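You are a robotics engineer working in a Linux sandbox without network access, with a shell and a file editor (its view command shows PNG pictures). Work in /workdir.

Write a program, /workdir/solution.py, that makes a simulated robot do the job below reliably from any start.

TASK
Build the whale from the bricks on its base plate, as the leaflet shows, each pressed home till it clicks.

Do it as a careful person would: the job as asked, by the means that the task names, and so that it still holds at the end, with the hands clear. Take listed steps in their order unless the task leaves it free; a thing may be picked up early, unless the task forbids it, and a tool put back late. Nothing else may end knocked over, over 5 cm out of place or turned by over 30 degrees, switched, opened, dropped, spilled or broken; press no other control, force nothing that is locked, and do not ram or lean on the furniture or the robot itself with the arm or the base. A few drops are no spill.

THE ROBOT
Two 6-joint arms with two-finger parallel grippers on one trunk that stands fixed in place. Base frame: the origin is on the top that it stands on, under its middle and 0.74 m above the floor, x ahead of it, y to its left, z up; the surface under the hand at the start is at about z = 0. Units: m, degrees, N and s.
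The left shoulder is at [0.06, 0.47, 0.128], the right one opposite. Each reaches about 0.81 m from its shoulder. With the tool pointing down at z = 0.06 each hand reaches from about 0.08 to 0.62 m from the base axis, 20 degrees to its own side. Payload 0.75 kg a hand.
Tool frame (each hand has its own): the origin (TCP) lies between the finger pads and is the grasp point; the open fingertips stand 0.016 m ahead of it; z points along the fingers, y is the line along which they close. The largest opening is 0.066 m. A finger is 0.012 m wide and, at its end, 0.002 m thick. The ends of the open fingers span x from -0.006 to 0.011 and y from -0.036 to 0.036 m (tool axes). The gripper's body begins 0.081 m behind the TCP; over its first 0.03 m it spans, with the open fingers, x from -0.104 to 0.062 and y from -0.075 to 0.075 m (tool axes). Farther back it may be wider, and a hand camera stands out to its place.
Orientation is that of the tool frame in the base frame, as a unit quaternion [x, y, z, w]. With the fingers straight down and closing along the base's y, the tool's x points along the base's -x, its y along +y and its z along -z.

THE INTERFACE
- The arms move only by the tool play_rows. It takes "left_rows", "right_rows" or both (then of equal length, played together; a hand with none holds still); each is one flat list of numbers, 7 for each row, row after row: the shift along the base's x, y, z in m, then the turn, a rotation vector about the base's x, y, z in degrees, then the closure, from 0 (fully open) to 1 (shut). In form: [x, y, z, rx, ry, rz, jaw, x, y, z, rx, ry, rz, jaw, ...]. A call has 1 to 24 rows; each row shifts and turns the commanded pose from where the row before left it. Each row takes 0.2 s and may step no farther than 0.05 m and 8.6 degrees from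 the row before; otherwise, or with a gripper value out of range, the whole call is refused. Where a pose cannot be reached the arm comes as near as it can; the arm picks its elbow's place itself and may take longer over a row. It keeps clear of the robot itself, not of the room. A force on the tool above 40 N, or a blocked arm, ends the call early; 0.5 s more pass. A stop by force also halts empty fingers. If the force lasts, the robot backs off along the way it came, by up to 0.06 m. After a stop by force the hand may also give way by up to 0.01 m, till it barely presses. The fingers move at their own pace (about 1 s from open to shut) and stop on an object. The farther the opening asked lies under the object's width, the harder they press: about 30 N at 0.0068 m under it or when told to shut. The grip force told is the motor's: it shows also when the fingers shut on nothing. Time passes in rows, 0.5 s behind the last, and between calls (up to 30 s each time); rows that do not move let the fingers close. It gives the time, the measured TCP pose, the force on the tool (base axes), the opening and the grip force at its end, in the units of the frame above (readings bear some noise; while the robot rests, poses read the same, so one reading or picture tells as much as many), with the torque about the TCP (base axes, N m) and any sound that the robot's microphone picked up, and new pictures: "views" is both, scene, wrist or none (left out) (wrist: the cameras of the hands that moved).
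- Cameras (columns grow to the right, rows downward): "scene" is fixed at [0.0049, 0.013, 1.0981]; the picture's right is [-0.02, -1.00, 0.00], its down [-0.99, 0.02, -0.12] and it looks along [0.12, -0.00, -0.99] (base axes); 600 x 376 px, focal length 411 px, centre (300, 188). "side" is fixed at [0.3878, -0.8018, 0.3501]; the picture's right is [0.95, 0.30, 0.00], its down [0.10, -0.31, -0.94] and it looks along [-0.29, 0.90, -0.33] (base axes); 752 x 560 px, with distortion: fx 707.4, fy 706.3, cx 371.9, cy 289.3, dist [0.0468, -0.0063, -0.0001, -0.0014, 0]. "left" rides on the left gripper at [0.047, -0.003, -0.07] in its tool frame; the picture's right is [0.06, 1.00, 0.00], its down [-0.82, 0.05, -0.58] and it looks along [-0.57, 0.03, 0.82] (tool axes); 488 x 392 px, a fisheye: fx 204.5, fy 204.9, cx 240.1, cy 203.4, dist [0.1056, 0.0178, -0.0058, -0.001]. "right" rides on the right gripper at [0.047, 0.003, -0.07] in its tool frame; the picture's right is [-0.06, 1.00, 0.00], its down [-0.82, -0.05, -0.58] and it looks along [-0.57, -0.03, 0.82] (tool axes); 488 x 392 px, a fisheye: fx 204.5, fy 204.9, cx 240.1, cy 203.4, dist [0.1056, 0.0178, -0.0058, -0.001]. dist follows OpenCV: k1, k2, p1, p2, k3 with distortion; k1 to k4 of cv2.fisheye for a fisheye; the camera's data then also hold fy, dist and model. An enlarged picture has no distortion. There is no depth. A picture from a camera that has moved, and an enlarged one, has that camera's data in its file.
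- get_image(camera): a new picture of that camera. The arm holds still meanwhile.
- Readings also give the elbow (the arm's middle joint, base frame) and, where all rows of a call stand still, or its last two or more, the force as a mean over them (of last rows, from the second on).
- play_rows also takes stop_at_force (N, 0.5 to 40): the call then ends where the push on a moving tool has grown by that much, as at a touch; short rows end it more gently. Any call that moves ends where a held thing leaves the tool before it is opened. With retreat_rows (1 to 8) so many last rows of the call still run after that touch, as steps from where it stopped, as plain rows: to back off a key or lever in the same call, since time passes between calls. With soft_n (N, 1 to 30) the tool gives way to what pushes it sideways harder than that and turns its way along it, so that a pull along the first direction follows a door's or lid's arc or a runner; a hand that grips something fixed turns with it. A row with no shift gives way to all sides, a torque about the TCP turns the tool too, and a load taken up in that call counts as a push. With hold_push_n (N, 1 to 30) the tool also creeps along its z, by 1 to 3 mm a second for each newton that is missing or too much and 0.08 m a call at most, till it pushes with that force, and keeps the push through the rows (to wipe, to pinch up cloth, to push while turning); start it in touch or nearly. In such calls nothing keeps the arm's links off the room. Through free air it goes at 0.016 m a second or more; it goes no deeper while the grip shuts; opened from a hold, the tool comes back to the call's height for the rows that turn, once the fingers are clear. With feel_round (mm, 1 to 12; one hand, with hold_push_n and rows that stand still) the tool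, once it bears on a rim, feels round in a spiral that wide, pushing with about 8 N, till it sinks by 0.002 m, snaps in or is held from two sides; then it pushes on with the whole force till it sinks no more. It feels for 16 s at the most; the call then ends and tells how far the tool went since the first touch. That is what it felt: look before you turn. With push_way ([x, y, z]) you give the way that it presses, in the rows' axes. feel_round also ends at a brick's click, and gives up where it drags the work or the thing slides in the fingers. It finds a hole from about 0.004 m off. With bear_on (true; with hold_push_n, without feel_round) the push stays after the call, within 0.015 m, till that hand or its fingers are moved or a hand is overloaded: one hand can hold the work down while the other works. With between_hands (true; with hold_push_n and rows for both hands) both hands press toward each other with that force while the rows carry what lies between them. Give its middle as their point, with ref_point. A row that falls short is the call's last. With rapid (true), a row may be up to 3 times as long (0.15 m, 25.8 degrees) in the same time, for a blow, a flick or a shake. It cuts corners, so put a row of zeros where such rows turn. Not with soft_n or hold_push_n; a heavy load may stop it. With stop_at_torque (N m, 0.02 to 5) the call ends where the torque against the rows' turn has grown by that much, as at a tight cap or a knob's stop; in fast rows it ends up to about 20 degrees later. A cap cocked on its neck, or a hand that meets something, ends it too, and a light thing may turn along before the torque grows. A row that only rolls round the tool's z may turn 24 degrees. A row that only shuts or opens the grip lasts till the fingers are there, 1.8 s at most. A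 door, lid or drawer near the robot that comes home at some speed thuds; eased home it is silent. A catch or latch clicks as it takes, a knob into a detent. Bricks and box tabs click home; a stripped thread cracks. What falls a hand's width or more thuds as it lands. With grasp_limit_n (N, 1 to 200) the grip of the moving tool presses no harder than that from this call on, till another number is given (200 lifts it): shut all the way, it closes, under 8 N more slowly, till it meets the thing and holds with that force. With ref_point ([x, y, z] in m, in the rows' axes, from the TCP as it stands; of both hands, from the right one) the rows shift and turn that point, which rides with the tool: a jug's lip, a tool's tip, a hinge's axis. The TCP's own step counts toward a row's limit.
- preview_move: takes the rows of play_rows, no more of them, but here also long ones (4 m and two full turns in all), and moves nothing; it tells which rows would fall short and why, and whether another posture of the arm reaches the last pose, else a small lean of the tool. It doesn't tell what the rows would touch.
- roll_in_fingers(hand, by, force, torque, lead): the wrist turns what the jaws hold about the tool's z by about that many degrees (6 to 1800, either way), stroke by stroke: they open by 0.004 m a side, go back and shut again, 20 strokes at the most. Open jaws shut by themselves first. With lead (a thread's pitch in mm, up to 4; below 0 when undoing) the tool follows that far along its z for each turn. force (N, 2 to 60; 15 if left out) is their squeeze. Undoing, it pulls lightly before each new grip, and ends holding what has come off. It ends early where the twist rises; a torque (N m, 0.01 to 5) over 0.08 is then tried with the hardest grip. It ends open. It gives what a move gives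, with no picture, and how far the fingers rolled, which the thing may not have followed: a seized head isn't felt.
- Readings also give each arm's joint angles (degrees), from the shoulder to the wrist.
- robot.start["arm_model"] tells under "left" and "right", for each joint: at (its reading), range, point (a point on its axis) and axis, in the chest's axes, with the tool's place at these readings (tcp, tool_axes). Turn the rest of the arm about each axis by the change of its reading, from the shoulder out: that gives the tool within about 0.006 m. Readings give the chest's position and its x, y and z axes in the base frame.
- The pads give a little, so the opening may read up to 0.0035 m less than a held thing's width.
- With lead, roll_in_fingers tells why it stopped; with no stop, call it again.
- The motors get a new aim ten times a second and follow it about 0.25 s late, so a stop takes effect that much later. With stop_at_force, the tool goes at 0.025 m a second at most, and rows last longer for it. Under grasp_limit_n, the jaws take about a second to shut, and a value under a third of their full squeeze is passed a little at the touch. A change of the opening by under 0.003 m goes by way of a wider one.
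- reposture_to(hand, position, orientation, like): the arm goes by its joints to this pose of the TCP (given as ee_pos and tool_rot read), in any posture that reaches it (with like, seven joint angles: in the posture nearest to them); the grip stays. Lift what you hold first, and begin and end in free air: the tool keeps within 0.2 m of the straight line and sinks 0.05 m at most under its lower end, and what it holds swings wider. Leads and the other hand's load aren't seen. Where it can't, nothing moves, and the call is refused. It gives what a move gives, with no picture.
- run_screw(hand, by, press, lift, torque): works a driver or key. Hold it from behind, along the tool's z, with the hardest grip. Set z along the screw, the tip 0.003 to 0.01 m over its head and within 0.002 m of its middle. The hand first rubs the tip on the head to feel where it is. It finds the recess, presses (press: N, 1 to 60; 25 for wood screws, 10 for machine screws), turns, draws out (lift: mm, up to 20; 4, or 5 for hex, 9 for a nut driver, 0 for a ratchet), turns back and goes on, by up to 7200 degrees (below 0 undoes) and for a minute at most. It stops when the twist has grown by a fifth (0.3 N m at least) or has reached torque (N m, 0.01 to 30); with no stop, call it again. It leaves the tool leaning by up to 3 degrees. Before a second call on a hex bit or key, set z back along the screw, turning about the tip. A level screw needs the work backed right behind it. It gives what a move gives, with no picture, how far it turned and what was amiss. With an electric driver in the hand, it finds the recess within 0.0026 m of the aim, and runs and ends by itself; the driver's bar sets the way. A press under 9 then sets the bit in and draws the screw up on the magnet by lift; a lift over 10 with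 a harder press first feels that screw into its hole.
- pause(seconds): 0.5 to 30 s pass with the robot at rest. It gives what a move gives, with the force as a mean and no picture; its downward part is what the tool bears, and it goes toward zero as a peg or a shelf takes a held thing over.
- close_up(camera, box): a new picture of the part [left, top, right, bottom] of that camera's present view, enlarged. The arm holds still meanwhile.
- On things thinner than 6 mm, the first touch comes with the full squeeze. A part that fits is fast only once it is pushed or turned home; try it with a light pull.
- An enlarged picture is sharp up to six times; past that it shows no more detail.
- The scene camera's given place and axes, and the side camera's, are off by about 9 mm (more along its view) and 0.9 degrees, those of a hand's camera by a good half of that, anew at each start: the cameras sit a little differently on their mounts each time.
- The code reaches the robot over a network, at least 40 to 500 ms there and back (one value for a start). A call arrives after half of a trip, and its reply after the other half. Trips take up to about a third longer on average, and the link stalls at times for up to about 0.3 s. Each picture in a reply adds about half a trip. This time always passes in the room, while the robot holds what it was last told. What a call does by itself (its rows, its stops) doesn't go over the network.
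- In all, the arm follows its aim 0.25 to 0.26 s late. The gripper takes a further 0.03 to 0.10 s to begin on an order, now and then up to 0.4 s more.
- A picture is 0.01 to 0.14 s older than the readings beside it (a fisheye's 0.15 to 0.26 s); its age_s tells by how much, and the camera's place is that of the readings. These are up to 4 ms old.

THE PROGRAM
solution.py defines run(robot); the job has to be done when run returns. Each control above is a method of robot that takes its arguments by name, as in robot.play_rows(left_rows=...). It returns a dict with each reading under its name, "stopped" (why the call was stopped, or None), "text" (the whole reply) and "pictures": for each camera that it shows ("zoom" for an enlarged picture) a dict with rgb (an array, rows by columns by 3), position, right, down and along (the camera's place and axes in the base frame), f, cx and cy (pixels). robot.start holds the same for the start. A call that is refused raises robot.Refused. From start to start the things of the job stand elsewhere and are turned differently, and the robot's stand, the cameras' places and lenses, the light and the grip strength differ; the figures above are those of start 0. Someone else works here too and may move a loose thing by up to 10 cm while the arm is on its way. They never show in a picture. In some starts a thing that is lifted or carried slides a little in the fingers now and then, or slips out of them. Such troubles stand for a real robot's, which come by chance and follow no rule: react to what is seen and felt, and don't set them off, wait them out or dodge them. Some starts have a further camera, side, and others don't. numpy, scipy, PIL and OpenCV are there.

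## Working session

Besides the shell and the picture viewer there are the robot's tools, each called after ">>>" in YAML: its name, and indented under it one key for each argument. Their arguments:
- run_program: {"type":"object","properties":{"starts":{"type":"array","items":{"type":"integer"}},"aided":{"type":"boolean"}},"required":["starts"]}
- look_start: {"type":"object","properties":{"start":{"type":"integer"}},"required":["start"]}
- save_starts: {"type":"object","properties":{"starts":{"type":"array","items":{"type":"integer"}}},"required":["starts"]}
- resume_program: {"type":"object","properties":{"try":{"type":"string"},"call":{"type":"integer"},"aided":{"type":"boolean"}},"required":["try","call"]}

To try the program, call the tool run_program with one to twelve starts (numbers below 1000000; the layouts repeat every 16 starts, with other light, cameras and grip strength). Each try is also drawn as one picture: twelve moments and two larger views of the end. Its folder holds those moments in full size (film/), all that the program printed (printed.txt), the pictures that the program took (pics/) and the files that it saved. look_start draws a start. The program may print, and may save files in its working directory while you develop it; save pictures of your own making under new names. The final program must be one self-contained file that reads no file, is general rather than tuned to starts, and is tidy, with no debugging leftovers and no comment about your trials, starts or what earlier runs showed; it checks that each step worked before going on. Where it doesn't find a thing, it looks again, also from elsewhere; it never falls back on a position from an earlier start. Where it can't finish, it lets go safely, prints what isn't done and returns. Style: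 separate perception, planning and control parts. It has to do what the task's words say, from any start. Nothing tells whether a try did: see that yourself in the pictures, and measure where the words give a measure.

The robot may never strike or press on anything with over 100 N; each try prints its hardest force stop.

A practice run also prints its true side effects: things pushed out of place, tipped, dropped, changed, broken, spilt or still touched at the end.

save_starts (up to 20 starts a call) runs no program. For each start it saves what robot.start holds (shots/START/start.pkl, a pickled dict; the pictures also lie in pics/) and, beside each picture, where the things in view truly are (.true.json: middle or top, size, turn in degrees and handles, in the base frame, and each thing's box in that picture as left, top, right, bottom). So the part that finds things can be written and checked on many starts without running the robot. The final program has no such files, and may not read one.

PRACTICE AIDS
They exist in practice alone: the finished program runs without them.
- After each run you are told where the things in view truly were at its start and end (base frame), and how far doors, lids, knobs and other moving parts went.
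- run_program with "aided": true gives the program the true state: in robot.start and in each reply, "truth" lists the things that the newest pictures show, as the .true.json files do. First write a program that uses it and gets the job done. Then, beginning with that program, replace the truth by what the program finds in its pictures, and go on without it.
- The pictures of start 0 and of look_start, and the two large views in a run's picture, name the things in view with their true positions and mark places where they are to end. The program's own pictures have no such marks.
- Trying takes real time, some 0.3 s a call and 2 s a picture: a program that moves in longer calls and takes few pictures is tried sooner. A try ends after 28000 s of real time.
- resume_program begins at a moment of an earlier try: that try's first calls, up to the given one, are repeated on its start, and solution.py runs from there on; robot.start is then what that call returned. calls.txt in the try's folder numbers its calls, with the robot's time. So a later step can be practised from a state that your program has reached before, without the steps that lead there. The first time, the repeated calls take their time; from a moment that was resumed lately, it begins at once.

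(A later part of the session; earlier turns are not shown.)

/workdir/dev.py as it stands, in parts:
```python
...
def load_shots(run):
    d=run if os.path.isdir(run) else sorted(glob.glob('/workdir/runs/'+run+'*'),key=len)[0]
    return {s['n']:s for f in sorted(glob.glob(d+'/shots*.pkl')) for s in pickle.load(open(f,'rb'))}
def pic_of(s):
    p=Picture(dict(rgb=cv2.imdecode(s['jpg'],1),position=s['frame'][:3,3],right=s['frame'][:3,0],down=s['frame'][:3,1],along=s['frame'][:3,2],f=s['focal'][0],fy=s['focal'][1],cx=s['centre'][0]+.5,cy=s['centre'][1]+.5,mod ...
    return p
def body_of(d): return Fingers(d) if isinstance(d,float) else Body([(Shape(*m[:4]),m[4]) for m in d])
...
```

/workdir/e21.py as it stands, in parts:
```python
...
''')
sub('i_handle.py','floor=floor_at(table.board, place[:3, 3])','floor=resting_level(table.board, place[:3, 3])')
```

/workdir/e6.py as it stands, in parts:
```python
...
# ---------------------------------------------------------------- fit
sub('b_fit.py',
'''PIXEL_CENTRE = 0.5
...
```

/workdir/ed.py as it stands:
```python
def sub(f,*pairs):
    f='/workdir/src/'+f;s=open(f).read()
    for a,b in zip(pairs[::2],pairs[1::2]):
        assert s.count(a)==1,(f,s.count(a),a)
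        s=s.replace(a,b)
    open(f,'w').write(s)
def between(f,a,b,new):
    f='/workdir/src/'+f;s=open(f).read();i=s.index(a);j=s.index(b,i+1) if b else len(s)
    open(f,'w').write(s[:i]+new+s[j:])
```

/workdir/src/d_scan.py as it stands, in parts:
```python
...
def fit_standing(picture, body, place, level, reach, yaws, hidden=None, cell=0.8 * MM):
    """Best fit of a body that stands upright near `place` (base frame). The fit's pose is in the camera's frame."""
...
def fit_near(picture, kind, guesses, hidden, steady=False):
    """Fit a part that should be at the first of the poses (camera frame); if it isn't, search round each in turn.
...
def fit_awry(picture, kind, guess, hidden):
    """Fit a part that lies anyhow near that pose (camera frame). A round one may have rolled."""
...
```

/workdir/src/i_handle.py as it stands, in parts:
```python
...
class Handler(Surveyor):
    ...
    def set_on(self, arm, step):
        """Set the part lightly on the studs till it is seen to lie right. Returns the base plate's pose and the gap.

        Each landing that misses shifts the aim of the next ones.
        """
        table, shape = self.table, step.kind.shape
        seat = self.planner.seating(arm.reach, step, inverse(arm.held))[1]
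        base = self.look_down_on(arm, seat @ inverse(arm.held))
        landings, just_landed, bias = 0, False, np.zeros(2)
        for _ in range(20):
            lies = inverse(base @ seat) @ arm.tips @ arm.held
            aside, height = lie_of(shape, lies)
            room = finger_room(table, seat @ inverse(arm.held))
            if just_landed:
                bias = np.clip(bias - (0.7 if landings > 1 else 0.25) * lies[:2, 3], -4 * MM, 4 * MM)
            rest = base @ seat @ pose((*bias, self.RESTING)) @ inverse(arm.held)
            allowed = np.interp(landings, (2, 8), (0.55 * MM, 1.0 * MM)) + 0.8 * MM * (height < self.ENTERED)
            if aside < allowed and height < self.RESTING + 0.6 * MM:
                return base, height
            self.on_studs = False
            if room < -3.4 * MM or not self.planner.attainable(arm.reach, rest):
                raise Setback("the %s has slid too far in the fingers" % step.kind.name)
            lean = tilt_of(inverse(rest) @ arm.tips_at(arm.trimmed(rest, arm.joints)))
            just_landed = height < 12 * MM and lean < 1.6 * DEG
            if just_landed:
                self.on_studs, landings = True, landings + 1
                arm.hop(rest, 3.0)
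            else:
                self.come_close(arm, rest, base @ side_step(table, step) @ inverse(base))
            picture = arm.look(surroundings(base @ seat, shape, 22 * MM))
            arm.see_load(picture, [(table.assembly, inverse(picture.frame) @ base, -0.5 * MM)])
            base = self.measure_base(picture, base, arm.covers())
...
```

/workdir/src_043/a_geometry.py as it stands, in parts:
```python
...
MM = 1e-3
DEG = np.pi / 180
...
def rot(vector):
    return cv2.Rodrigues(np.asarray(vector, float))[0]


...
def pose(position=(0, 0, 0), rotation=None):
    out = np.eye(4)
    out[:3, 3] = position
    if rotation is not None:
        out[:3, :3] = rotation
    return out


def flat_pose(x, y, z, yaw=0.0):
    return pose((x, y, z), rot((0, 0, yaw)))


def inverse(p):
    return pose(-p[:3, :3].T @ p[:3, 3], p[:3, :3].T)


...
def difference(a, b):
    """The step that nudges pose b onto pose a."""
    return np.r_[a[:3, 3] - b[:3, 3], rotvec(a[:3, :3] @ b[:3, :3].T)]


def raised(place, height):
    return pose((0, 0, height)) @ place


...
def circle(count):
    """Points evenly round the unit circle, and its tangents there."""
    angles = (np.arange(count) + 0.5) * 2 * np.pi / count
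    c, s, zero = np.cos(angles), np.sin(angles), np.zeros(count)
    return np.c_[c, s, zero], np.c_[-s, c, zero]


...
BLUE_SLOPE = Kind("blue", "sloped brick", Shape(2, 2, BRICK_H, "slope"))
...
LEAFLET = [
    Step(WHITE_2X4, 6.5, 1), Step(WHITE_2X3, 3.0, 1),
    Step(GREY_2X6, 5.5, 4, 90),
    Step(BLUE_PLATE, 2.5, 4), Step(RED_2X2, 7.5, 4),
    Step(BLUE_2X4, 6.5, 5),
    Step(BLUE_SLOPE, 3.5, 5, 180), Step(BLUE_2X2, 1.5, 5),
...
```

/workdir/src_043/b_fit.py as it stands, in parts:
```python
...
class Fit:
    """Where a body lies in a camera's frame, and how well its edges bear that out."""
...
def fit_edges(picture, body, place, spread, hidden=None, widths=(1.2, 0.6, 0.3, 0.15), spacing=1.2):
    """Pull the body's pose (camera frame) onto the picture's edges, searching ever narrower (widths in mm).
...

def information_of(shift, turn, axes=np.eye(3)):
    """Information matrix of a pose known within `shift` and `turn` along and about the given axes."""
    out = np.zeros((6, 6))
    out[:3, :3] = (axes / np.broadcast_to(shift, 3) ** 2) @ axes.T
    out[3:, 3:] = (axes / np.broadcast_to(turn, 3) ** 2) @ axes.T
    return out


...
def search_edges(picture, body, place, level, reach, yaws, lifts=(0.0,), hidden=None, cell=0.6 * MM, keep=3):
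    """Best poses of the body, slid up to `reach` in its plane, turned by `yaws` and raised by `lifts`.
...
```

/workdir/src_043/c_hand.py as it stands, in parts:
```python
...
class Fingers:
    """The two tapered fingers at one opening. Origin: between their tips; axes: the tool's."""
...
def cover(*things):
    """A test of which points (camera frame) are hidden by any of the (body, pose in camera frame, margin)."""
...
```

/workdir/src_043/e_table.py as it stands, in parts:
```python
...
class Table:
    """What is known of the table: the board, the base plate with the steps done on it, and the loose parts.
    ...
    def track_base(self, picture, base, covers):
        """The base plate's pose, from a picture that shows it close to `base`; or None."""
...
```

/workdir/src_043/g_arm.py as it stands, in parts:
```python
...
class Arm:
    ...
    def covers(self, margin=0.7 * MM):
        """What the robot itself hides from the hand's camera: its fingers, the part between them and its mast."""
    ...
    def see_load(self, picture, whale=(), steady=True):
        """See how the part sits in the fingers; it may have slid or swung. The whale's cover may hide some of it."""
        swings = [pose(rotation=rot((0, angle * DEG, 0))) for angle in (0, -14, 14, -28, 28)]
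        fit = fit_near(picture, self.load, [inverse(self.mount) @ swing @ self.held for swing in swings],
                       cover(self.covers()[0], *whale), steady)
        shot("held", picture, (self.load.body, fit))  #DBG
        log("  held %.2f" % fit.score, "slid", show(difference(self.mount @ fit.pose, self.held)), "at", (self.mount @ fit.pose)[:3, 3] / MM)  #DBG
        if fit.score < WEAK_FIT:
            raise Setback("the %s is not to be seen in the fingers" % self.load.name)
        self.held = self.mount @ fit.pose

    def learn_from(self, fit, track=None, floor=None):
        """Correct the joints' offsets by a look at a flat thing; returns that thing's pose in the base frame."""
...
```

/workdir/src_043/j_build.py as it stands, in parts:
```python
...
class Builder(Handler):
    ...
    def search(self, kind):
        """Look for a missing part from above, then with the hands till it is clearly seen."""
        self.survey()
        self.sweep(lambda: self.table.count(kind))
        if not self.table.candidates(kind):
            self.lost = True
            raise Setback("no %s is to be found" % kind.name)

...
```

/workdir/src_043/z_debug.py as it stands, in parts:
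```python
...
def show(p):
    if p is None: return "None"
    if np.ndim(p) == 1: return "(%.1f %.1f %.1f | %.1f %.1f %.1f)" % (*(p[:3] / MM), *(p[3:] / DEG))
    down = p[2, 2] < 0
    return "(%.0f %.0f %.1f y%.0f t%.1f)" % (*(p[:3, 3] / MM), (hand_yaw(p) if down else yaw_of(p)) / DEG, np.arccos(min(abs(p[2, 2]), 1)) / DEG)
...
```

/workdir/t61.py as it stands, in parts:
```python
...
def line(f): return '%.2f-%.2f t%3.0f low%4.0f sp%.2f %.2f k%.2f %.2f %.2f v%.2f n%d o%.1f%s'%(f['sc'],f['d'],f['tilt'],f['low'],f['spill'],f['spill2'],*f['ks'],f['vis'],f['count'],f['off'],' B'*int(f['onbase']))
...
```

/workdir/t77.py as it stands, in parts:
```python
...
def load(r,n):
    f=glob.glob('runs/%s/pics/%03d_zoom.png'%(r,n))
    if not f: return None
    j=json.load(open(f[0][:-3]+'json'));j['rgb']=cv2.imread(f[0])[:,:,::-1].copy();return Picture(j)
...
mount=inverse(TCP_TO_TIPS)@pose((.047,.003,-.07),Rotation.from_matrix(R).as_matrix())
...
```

View /workdir/v/l.png

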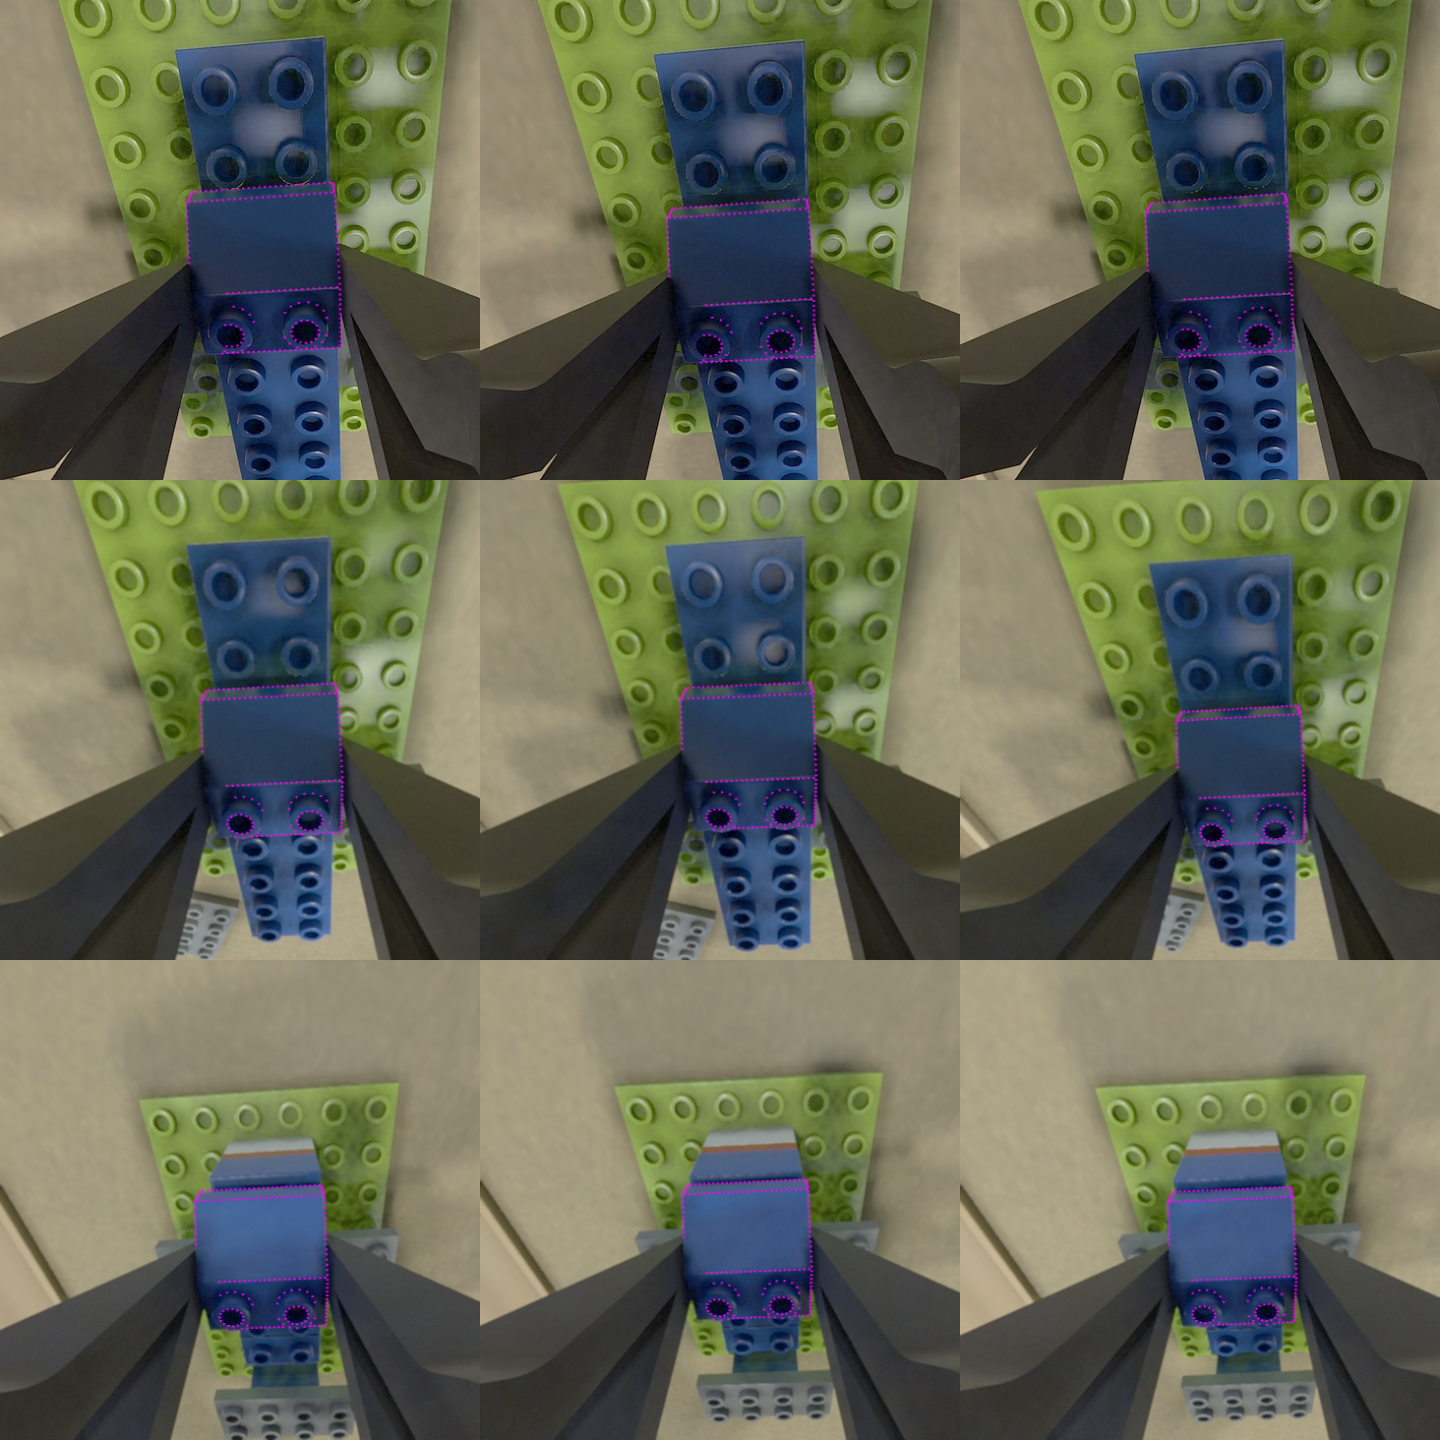

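```bash
cd /workdir; cat > t78.py <<'E'
from dev import *
import sys,re
out=[]
runs=sorted(glob.glob('runs/04[12]*'))
for d in runs[int(sys.argv[1])::2]:
    L=open(d+'/log.txt').read().splitlines();S=load_shots(d);back={};side=None;ref=None;step=-1
    for i,l in enumerate(L):
        m=re.search(r'(follow|travel) (left|right)',l)
        if m: side=m.group(2)
        m=re.search(r'STEP (\d+)',l)
        if m: step=int(m.group(1))
        m=re.search(r' grip ([\d.]+)',l)
        if m: ref=None;op=float(m.group(1))*MM
        m=re.search(r'#(\d+) (fingers|held)',l)
        if not m or int(m.group(1)) not in S: continue
        s=S[int(m.group(1))];_,b,T,sc=s['items'][0]
        if m.group(2)=='fingers':
            back['right' if inverse(T)[0,0]<0 else 'left']=T;continue
        if ref is None: ref=T;rs=sc;continue
        p=pic_of(s);hid=cover((Fingers(op),back[side],.7*MM));B=body_of(b)
        a,c=[fit_edges(p,B,X,information_of(.1*MM,.1*DEG),hid,widths=(.15,)).score for X in (ref,T)]
        M=inverse(back[side]);off=difference(M@T,M@ref)
        out.append((d[5:],s['n'],step,rs,a,c,off))
        if c-a>.12: ref=T
pickle.dump(out,open('t78_%s.pkl'%sys.argv[1],'wb'))
E
export OMP_NUM_THREADS=1; time (python3 t78.py 0 & python3 t78.py 1; wait); cat > t79.py <<'E'
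import pickle,numpy as np,cv2
D=pickle.load(open('t78_0.pkl','rb'))+pickle.load(open('t78_1.pkl','rb'));print(len(D))
ims=[]
for feat,top in ((0,3),(1,8)):
    im=np.full((520,700,3),255,np.uint8)
    for y in np.linspace(0,top,7 if top==3 else 9): v=int(510-y/top*500);cv2.line(im,(0,v),(700,v),(225,)*3);cv2.putText(im,'%.1f'%y,(0,v),0,.35,(0,0,0))
    for x in np.arange(-.05,.45,.05): u=int(130+x*1300);cv2.line(im,(u,0),(u,520),(225,)*3);cv2.putText(im,'%.2f'%x,(u,12),0,.35,(0,0,0))
    for d in D:
        y=np.linalg.norm(d[6][:2])*1e3 if feat==0 else np.degrees(np.linalg.norm(d[6][3:]))
        cv2.circle(im,(int(130+min(d[5]-d[4],.43)*1300),int(510-min(y/top,1)*500)),2,(0,0,255) if d[2] in(6,9) else (0,170,0) if d[2]>9 else (255,0,0),-1)
    ims.append(im)
cv2.imwrite('v/l.png',np.hstack(ims))
E
python3 t79.py
```

```text
1175
real	0m6.634s
user	0m11.502s
sys	0m0.885s
```

View /workdir/v/l.png

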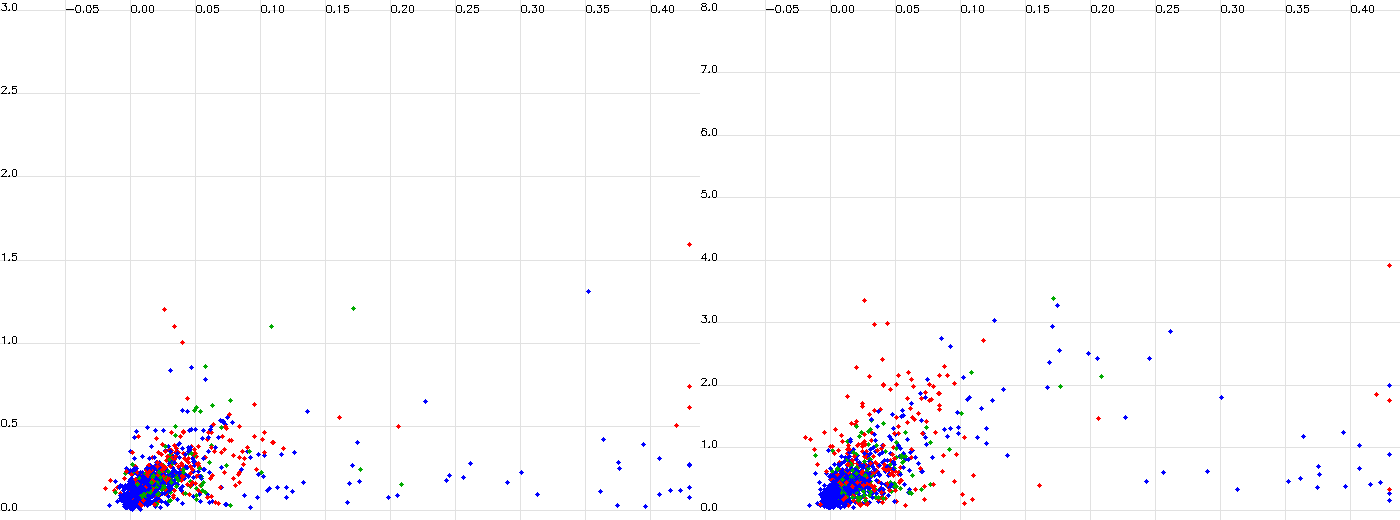

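```bash
cd /workdir; grep -n "fit_near(" src/*.py | cut -c1-170; cat > t80.py <<'E'
exec(open('t77.py').read().split('ims=[]')[0])
for r,a,b,k,B in (('043_start161',261,306,6,flat_pose(.318,-.11,.008,89*DEG)),('043_start157',299,332,6,flat_pose(.326,-.155,.008,88*DEG)),('043_start157',415,460,9,flat_pose(.328,-.135,.008,89*DEG))):
    while load(r,a) is None: a-=1
    P=[(n,load(r,n)) for n in range(a,b+1)];P=[x for x in P if x[1] is not None]
    fc=(Fingers(.0305),inverse(mount),1.2*MM);hid=cover(fc)
    g=[inverse(mount)@pose((0,0,.0075),rot((np.pi,0,0)))@flat_pose(0,0,0,y) for y in (0,np.pi)]
    first=f=max((fit_near(P[0][1],BLUE_SLOPE,[x],hid) for x in g),key=lambda f:f.score)
    tb=Table();tb.board=flat_pose(.335,-.1,0,-np.pi/2);tb.built=LEAFLET[:k]
    p=P[1][1];bf=max((fit_standing(p,tb.assembly,raised(B,z),.02,.02,np.arange(-6,7,2)*DEG,cover(fc,(BLUE_SLOPE.body,f.pose,MM))) for z in (-.004,0,.004)),key=lambda f:f.score);B=p.frame@bf.pose
    print(r,a,'%.2f %.2f'%(f.score,bf.score))
    for i,(n,p) in enumerate(P[1:]):
        held=mount@f.pose
        f=fit_near(p,BLUE_SLOPE,[inverse(mount)@pose(rotation=rot((0,s*DEG,0)))@held for s in (0,-14,14,-28,28)],cover(fc,(tb.assembly,inverse(p.frame)@B,-.5*MM)),True)
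        B=tb.track_base(p,B,[fc,(BLUE_SLOPE.body,f.pose,.7*MM)])
        print('  ',n,'%.2f'%f.score,STATE['log'][-1].split()[2],show(difference(inverse(B@LEAFLET[k].seat)@p.frame@f.pose,np.eye(4))),end='\n' if i%2 else '')
    print()
E
cat > e22.py <<'E'
from ed import *
between('d_scan.py','def fit_near(','def fit_awry(','''def fit_near(picture, kind, guesses, hidden, steady=False):
    """Fit a part that should be at the first of the poses (camera frame); if it isn't, search round each in turn.

    A part that is not likely to have moved (`steady`) keeps that pose unless another one matches clearly better.
    """
    spread, tight = information_of(8 * MM, 5 * DEG), information_of(0.1 * MM, 0.1 * DEG)
    fits = [fit_edges(picture, kind.body, guesses[0], spread, hidden)]
    for guess in guesses:
        if max(fit.score for fit in fits) < (0.6 if guess is guesses[0] else 0.52):
            found = search_edges(picture, kind.body, guess, kind.shape.height, 12 * MM, np.arange(-9, 10, 3) * DEG,
                                 (-4 * MM, 0, 4 * MM), hidden)
            fits += [fit_edges(picture, kind.body, place, spread, hidden) for _, place in found]

    def merit(fit):
        off = difference(fit.pose, guesses[0])
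        surprise = np.linalg.norm(off[:3]) / (80 * MM) + np.linalg.norm(off[3:]) / (170 * DEG)
        return fit.score - (0.06 + min(surprise, 0.12) if steady and fit.pose is not guesses[0] else 0.0)

    if steady:
        fits.append(Fit(guesses[0], fit_edges(picture, kind.body, guesses[0], tight, hidden, widths=(0.15,)).score))
    return max(fits, key=merit)


''')
E
cat ed.py | tail -8; OMP_NUM_THREADS=1 python3 t80.py | head -12
```

```text
src/d_scan.py:141:def fit_near(picture, kind, guesses, hidden, steady=False):
src/d_scan.py:168:    fits = [fit_near(picture, kind, [guess], hidden)]
src/e_table.py:118:        return fit_near(picture, step.kind, [base @ step.seat @ pose((0, 0, height))], hidden, steady=True)
src/g_arm.py:246:        fit = fit_near(picture, self.load, [inverse(self.mount) @ swing @ self.held for swing in swings],
    f='/workdir/src/'+f;s=open(f).read()
    for a,b in zip(pairs[::2],pairs[1::2]):
        assert s.count(a)==1,(f,s.count(a),a)
        s=s.replace(a,b)
    open(f,'w').write(s)
def between(f,a,b,new):
    f='/workdir/src/'+f;s=open(f).read();i=s.index(a);j=s.index(b,i+1) if b else len(s)
    open(f,'w').write(s[:i]+new+s[j:])
043_start161 261 0.77 0.61
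   264 0.63 0.61 (0.3 1.6 36.6 | -0.0 -0.3 -0.6)   266 0.58 0.61 (5.3 -0.2 9.3 | -0.1 -0.5 -0.1)
   268 0.59 0.61 (3.1 0.3 5.4 | 0.8 1.7 -0.1)   270 0.58 0.61 (4.4 -0.4 9.4 | 0.3 -0.3 -0.0)
   272 0.55 0.62 (3.6 1.4 6.2 | 0.5 1.7 -0.3)   275 0.60 0.62 (3.6 0.1 9.2 | 0.2 -0.4 -0.2)
   277 0.63 0.62 (2.0 0.8 7.5 | 0.8 1.5 -0.2)   279 0.57 0.61 (4.9 -0.8 9.7 | -0.1 -0.7 0.1)
   281 0.60 0.62 (2.3 1.0 6.4 | 0.3 1.6 0.2)   283 0.59 0.61 (5.0 -1.1 8.3 | 0.1 -0.9 0.2)
   285 0.60 0.62 (2.7 1.8 7.3 | 0.5 2.1 -0.0)   287 0.56 0.61 (4.9 0.6 9.3 | 0.6 -0.7 -0.3)
   289 0.60 0.62 (2.8 1.3 7.1 | 1.1 1.7 -0.5)   291 0.61 0.61 (0.5 0.5 4.0 | 0.8 2.4 -0.1)
   293 0.60 0.62 (0.7 0.1 8.7 | 0.2 -0.5 0.1)   296 0.59 0.62 (3.7 -0.1 6.4 | 0.6 0.9 -0.3)
   298 0.62 0.62 (0.7 0.1 5.3 | 0.6 2.4 -0.0)   300 0.58 0.62 (5.0 0.3 8.6 | -0.0 -3.2 0.1)
   302 0.58 0.62 (2.1 1.4 7.6 | 0.4 1.9 0.1)   304 0.59 0.62 (1.3 -0.4 8.9 | 0.7 0.1 -0.4)
   306 0.61 0.62 (2.4 1.0 7.6 | 0.5 1.4 -0.0)
```

```bash
cd /workdir; cat > e22.py <<'E'
from ed import *
sub('b_fit.py','''def information_of(shift''','''def score_at(picture, body, place, hidden):
    """How well the picture's edges bear out the body at that very pose."""
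    return fit_edges(picture, body, place, information_of(0.1 * MM, 0.1 * DEG), hidden, widths=(0.15,)).score


def information_of(shift''')
sub('g_arm.py','''        """See how the part sits in the fingers; it may have slid or swung. The whale's cover may hide some of it."""
''','''        """See how the part sits in the fingers; it has slid or swung if another pose matches clearly better.

        The whale's cover may hide some of it.
        """
''','''        fit = fit_near(picture, self.load, [inverse(self.mount) @ swing @ self.held for swing in swings],
                       cover(self.covers()[0], *whale), steady)
''','''        guesses, hidden = [inverse(self.mount) @ swing @ self.held for swing in swings], cover(self.covers()[0], *whale)
        fit = fit_near(picture, self.load, guesses, hidden, steady)
''','''        self.held = self.mount @ fit.pose

    def learn''','''        if not steady or fit.score > score_at(picture, self.load.body, guesses[0], hidden) + 0.08:
            self.held = self.mount @ fit.pose

    def learn''')
sub('i_handle.py','''Each landing that misses shifts the aim of the next ones.''','''Each landing that misses shifts the aim of the next ones, and lets them be a little less exact.''',
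'''just_landed = height < 12 * MM and lean < 1.6 * DEG''','''just_landed = height < 12 * MM and lean < np.interp(landings, (1, 4), (1.6 * DEG, 3.2 * DEG))''')
E
python3 e22.py; python3 - <<'E'
s=open('/workdir/t80.py').read()
s=s.replace("        f=fit_near(p,","        f0=f;H=cover(fc,(tb.assembly,inverse(p.frame)@B,-.5*MM))\n        f=fit_near(p,").replace("        B=tb.track","        if f.score<=score_at(p,BLUE_SLOPE.body,f0.pose,H)+.08: f=f0\n        B=tb.track")
open('/workdir/t81.py','w').write(s)
E
OMP_NUM_THREADS=1 python3 t81.py | tail -n +13; ./build.sh final; awk 'length>120' solution.py; python3 lint.py
```

```text
043_start157 299 0.66 0.58
   301 0.66 0.57 (-0.2 0.9 38.7 | 0.3 0.1 -0.2)   303 0.66 0.53 (3.2 -0.7 9.9 | -0.7 1.7 0.6)
   305 0.66 0.51 (-0.1 0.1 3.3 | -0.8 1.9 0.1)   307 0.66 0.52 (3.4 0.5 5.9 | -0.9 -2.7 0.4)
   309 0.66 0.54 (2.1 -0.8 6.5 | -0.7 0.5 0.5)   311 0.66 0.52 (0.4 1.7 4.2 | -0.1 1.1 0.2)
   313 0.66 0.54 (1.7 -0.3 6.5 | -0.5 -2.6 -0.1)   316 0.66 0.53 (4.3 -2.3 6.0 | -0.2 0.3 0.6)
   318 0.66 0.53 (0.4 -0.2 4.1 | 0.3 1.5 0.2)   320 0.66 0.54 (2.2 1.5 8.8 | 0.5 -2.3 -0.3)
   322 0.66 0.55 (0.7 0.7 4.2 | -0.2 -1.6 0.2)   324 0.66 0.54 (2.3 -1.5 8.2 | -0.1 1.1 0.9)
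   326 0.66 0.53 (-0.1 -1.4 4.4 | -0.3 2.1 0.1)   328 0.66 0.54 (0.8 -1.4 9.1 | 0.2 -2.2 -0.2)
   330 0.66 0.53 (3.4 -1.0 6.1 | -0.4 0.9 0.8)   332 0.66 0.51 (-0.2 0.0 3.2 | -0.4 1.7 0.2)

043_start157 415 0.66 0.50
   418 0.66 0.50 (5.5 -6.2 20.1 | -0.6 0.5 -0.1)   420 0.66 0.45 (-1.3 1.0 8.2 | -0.3 -0.1 0.0)
   422 0.57 0.44 (2.2 -0.7 4.4 | 0.8 -4.7 -0.5)   424 0.57 0.46 (-1.9 0.5 7.5 | 0.2 -0.5 -0.0)
   426 0.57 0.44 (1.3 2.8 4.5 | 0.9 -3.1 -0.2)   428 0.57 0.45 (-0.2 -0.4 5.9 | 0.2 -0.6 -0.4)
   430 0.57 0.45 (0.8 -0.2 5.1 | 0.4 -0.8 -0.1)   432 0.57 0.46 (-0.7 -1.9 10.6 | -0.5 0.7 -0.1)
   435 0.57 0.44 (2.3 1.6 4.4 | 0.3 -3.0 -0.0)   437 0.57 0.43 (0.9 0.2 6.0 | -0.2 -2.9 -0.4)
   439 0.57 0.45 (-3.0 1.7 9.5 | 0.1 0.9 0.0)   441 0.57 0.45 (-1.3 -0.3 5.8 | -0.3 0.6 0.1)
   443 0.57 0.46 (-0.2 -0.5 5.6 | -0.2 0.4 0.2)   445 0.57 0.45 (-0.7 -0.2 5.7 | -0.2 0.5 0.5)
   447 0.57 0.45 (-0.5 -0.3 5.6 | -0.2 0.4 0.5)   449 0.57 0.45 (-0.1 -0.3 5.6 | -0.2 0.4 0.1)
   451 0.57 0.46 (-1.0 0.3 5.7 | -0.1 0.7 0.2)   453 0.57 0.45 (-0.3 -0.3 5.6 | -0.2 0.6 0.5)
   456 0.57 0.45 (-0.0 -0.1 5.5 | -0.1 0.7 0.2)   458 0.57 0.46 (-0.1 0.2 6.0 | -0.1 0.7 0.2)
   460 0.57 0.46 (-0.4 -0.4 5.6 | -0.3 0.8 0.3)
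2876 solution.py
unused arg edges _eye
unused arg edges _spacing
undefined set()
no docstring: ['_outer_edges', '_stud_edges']
2876 lines
```

```bash
cd /workdir; python3 - <<'E'
from ed import *
sub('g_arm.py','hidden) + 0.08:','hidden) + 0.12:')
sub('i_handle.py','''            if aside < allowed and height < self.RESTING + 0.6 * MM:''','''            if aside < allowed and height < self.RESTING + np.interp(landings, (3, 8), (0.6 * MM, 1.8 * MM)):''')
E
sed -i 's/+.08: f=f0/+.12: f=f0/' t81.py; OMP_NUM_THREADS=1 python3 t81.py | tail -n +23; ./build.sh final; awk 'length>120' solution.py; python3 lint.py; diff sol_043.py solution.py; cp solution.py sol_044.py; cp -r src src_044
```

```text
043_start157 415 0.66 0.50
   418 0.66 0.50 (5.5 -6.2 20.1 | -0.6 0.5 -0.1)   420 0.66 0.45 (-1.3 1.0 8.2 | -0.3 -0.1 0.0)
   422 0.57 0.44 (2.2 -0.7 4.4 | 0.8 -4.7 -0.5)   424 0.57 0.46 (-1.9 0.5 7.5 | 0.2 -0.5 -0.0)
   426 0.57 0.44 (1.3 2.8 4.5 | 0.9 -3.1 -0.2)   428 0.57 0.45 (-0.2 -0.4 5.9 | 0.2 -0.6 -0.4)
   430 0.57 0.45 (0.8 -0.2 5.1 | 0.4 -0.8 -0.1)   432 0.57 0.46 (-0.7 -1.9 10.6 | -0.5 0.7 -0.1)
   435 0.57 0.44 (2.3 1.6 4.4 | 0.3 -3.0 -0.0)   437 0.57 0.43 (0.9 0.2 6.0 | -0.2 -2.9 -0.4)
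   439 0.57 0.45 (-3.0 1.7 9.5 | 0.1 0.9 0.0)   441 0.57 0.45 (-1.3 -0.3 5.8 | -0.3 0.6 0.1)
   443 0.57 0.46 (-0.2 -0.5 5.6 | -0.2 0.4 0.2)   445 0.57 0.45 (-0.7 -0.2 5.7 | -0.2 0.5 0.5)
   447 0.57 0.45 (-0.5 -0.3 5.6 | -0.2 0.4 0.5)   449 0.57 0.45 (-0.1 -0.3 5.6 | -0.2 0.4 0.1)
   451 0.57 0.46 (-1.0 0.3 5.7 | -0.1 0.7 0.2)   453 0.57 0.45 (-0.3 -0.3 5.6 | -0.2 0.6 0.5)
   456 0.57 0.45 (-0.0 -0.1 5.5 | -0.1 0.7 0.2)   458 0.57 0.46 (-0.1 0.2 6.0 | -0.1 0.7 0.2)
   460 0.57 0.46 (-0.4 -0.4 5.6 | -0.3 0.8 0.3)
2876 solution.py
unused arg edges _eye
unused arg edges _spacing
undefined set()
no docstring: ['_outer_edges', '_stud_edges']
2876 lines
482a483,487
> def score_at(picture, body, place, hidden):
>     """How well the picture's edges bear out the body at that very pose."""
>     return fit_edges(picture, body, place, information_of(0.1 * MM, 0.1 * DEG), hidden, widths=(0.15,)).score
> 
> 
909a915,920
> def resting_level(board, point):
>     """How high a part rests with its middle at that point; over the board's rim it lies on top of that."""
>     from_rim = abs((np.abs(apply(inverse(board), point)[:2]) - Board.HALF).max() + Board.RIM_WIDTH / 2)
>     return np.interp(from_rim, (4 * MM, 14 * MM), (Board.RIM_TOP, floor_at(board, point)))
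> 
> 
1043c1054
<     off_height = (place[2, 3] - floor_at(board, place[:3, 3])) / (2 * MM + 0.02 * np.linalg.norm(fit.pose[:3, 3]))
---
>     off_height = (place[2, 3] - resting_level(board, place[:3, 3])) / (2 * MM + 0.02 * np.linalg.norm(fit.pose[:3, 3]))
1050c1061
<     floor = floor_at(board, ground.middle(patch, GROUND_LEVEL))
---
>     floor = resting_level(board, ground.middle(patch, GROUND_LEVEL))
2146c2157,2160
<         """See how the part sits in the fingers; it may have slid or swung. The whale's cover may hide some of it."""
---
>         """See how the part sits in the fingers; it has slid or swung if another pose matches clearly better.
> 
>         The whale's cover may hide some of it.
>         """
2148,2149c2162,2163
<         fit = fit_near(picture, self.load, [inverse(self.mount) @ swing @ self.held for swing in swings],
<                        cover(self.covers()[0], *whale), steady)
---
>         guesses, hidden = [inverse(self.mount) @ swing @ self.held for swing in swings], cover(self.covers()[0], *whale)
>         fit = fit_near(picture, self.load, guesses, hidden, steady)
2152c2166,2167
<         self.held = self.mount @ fit.pose
---
>         if not steady or fit.score > score_at(picture, self.load.body, guesses[0], hidden) + 0.12:
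>             self.held = self.mount @ fit.pose
2421c2436
<             seen = upright(arm.learn_from(fit, floor=floor_at(table.board, place[:3, 3])))
---
>             seen = upright(arm.learn_from(fit, floor=resting_level(table.board, place[:3, 3])))
2574c2589
<         Each landing that misses shifts the aim of the next ones.
---
>         Each landing that misses shifts the aim of the next ones, and lets them be a little less exact.
2588c2603
<             if aside < allowed and height < self.RESTING + 0.6 * MM:
---
>             if aside < allowed and height < self.RESTING + np.interp(landings, (3, 8), (0.6 * MM, 1.8 * MM)):
2594c2609
<             just_landed = height < 12 * MM and lean < 1.6 * DEG
---
>             just_landed = height < 12 * MM and lean < np.interp(landings, (1, 4), (1.6 * DEG, 3.2 * DEG))
```

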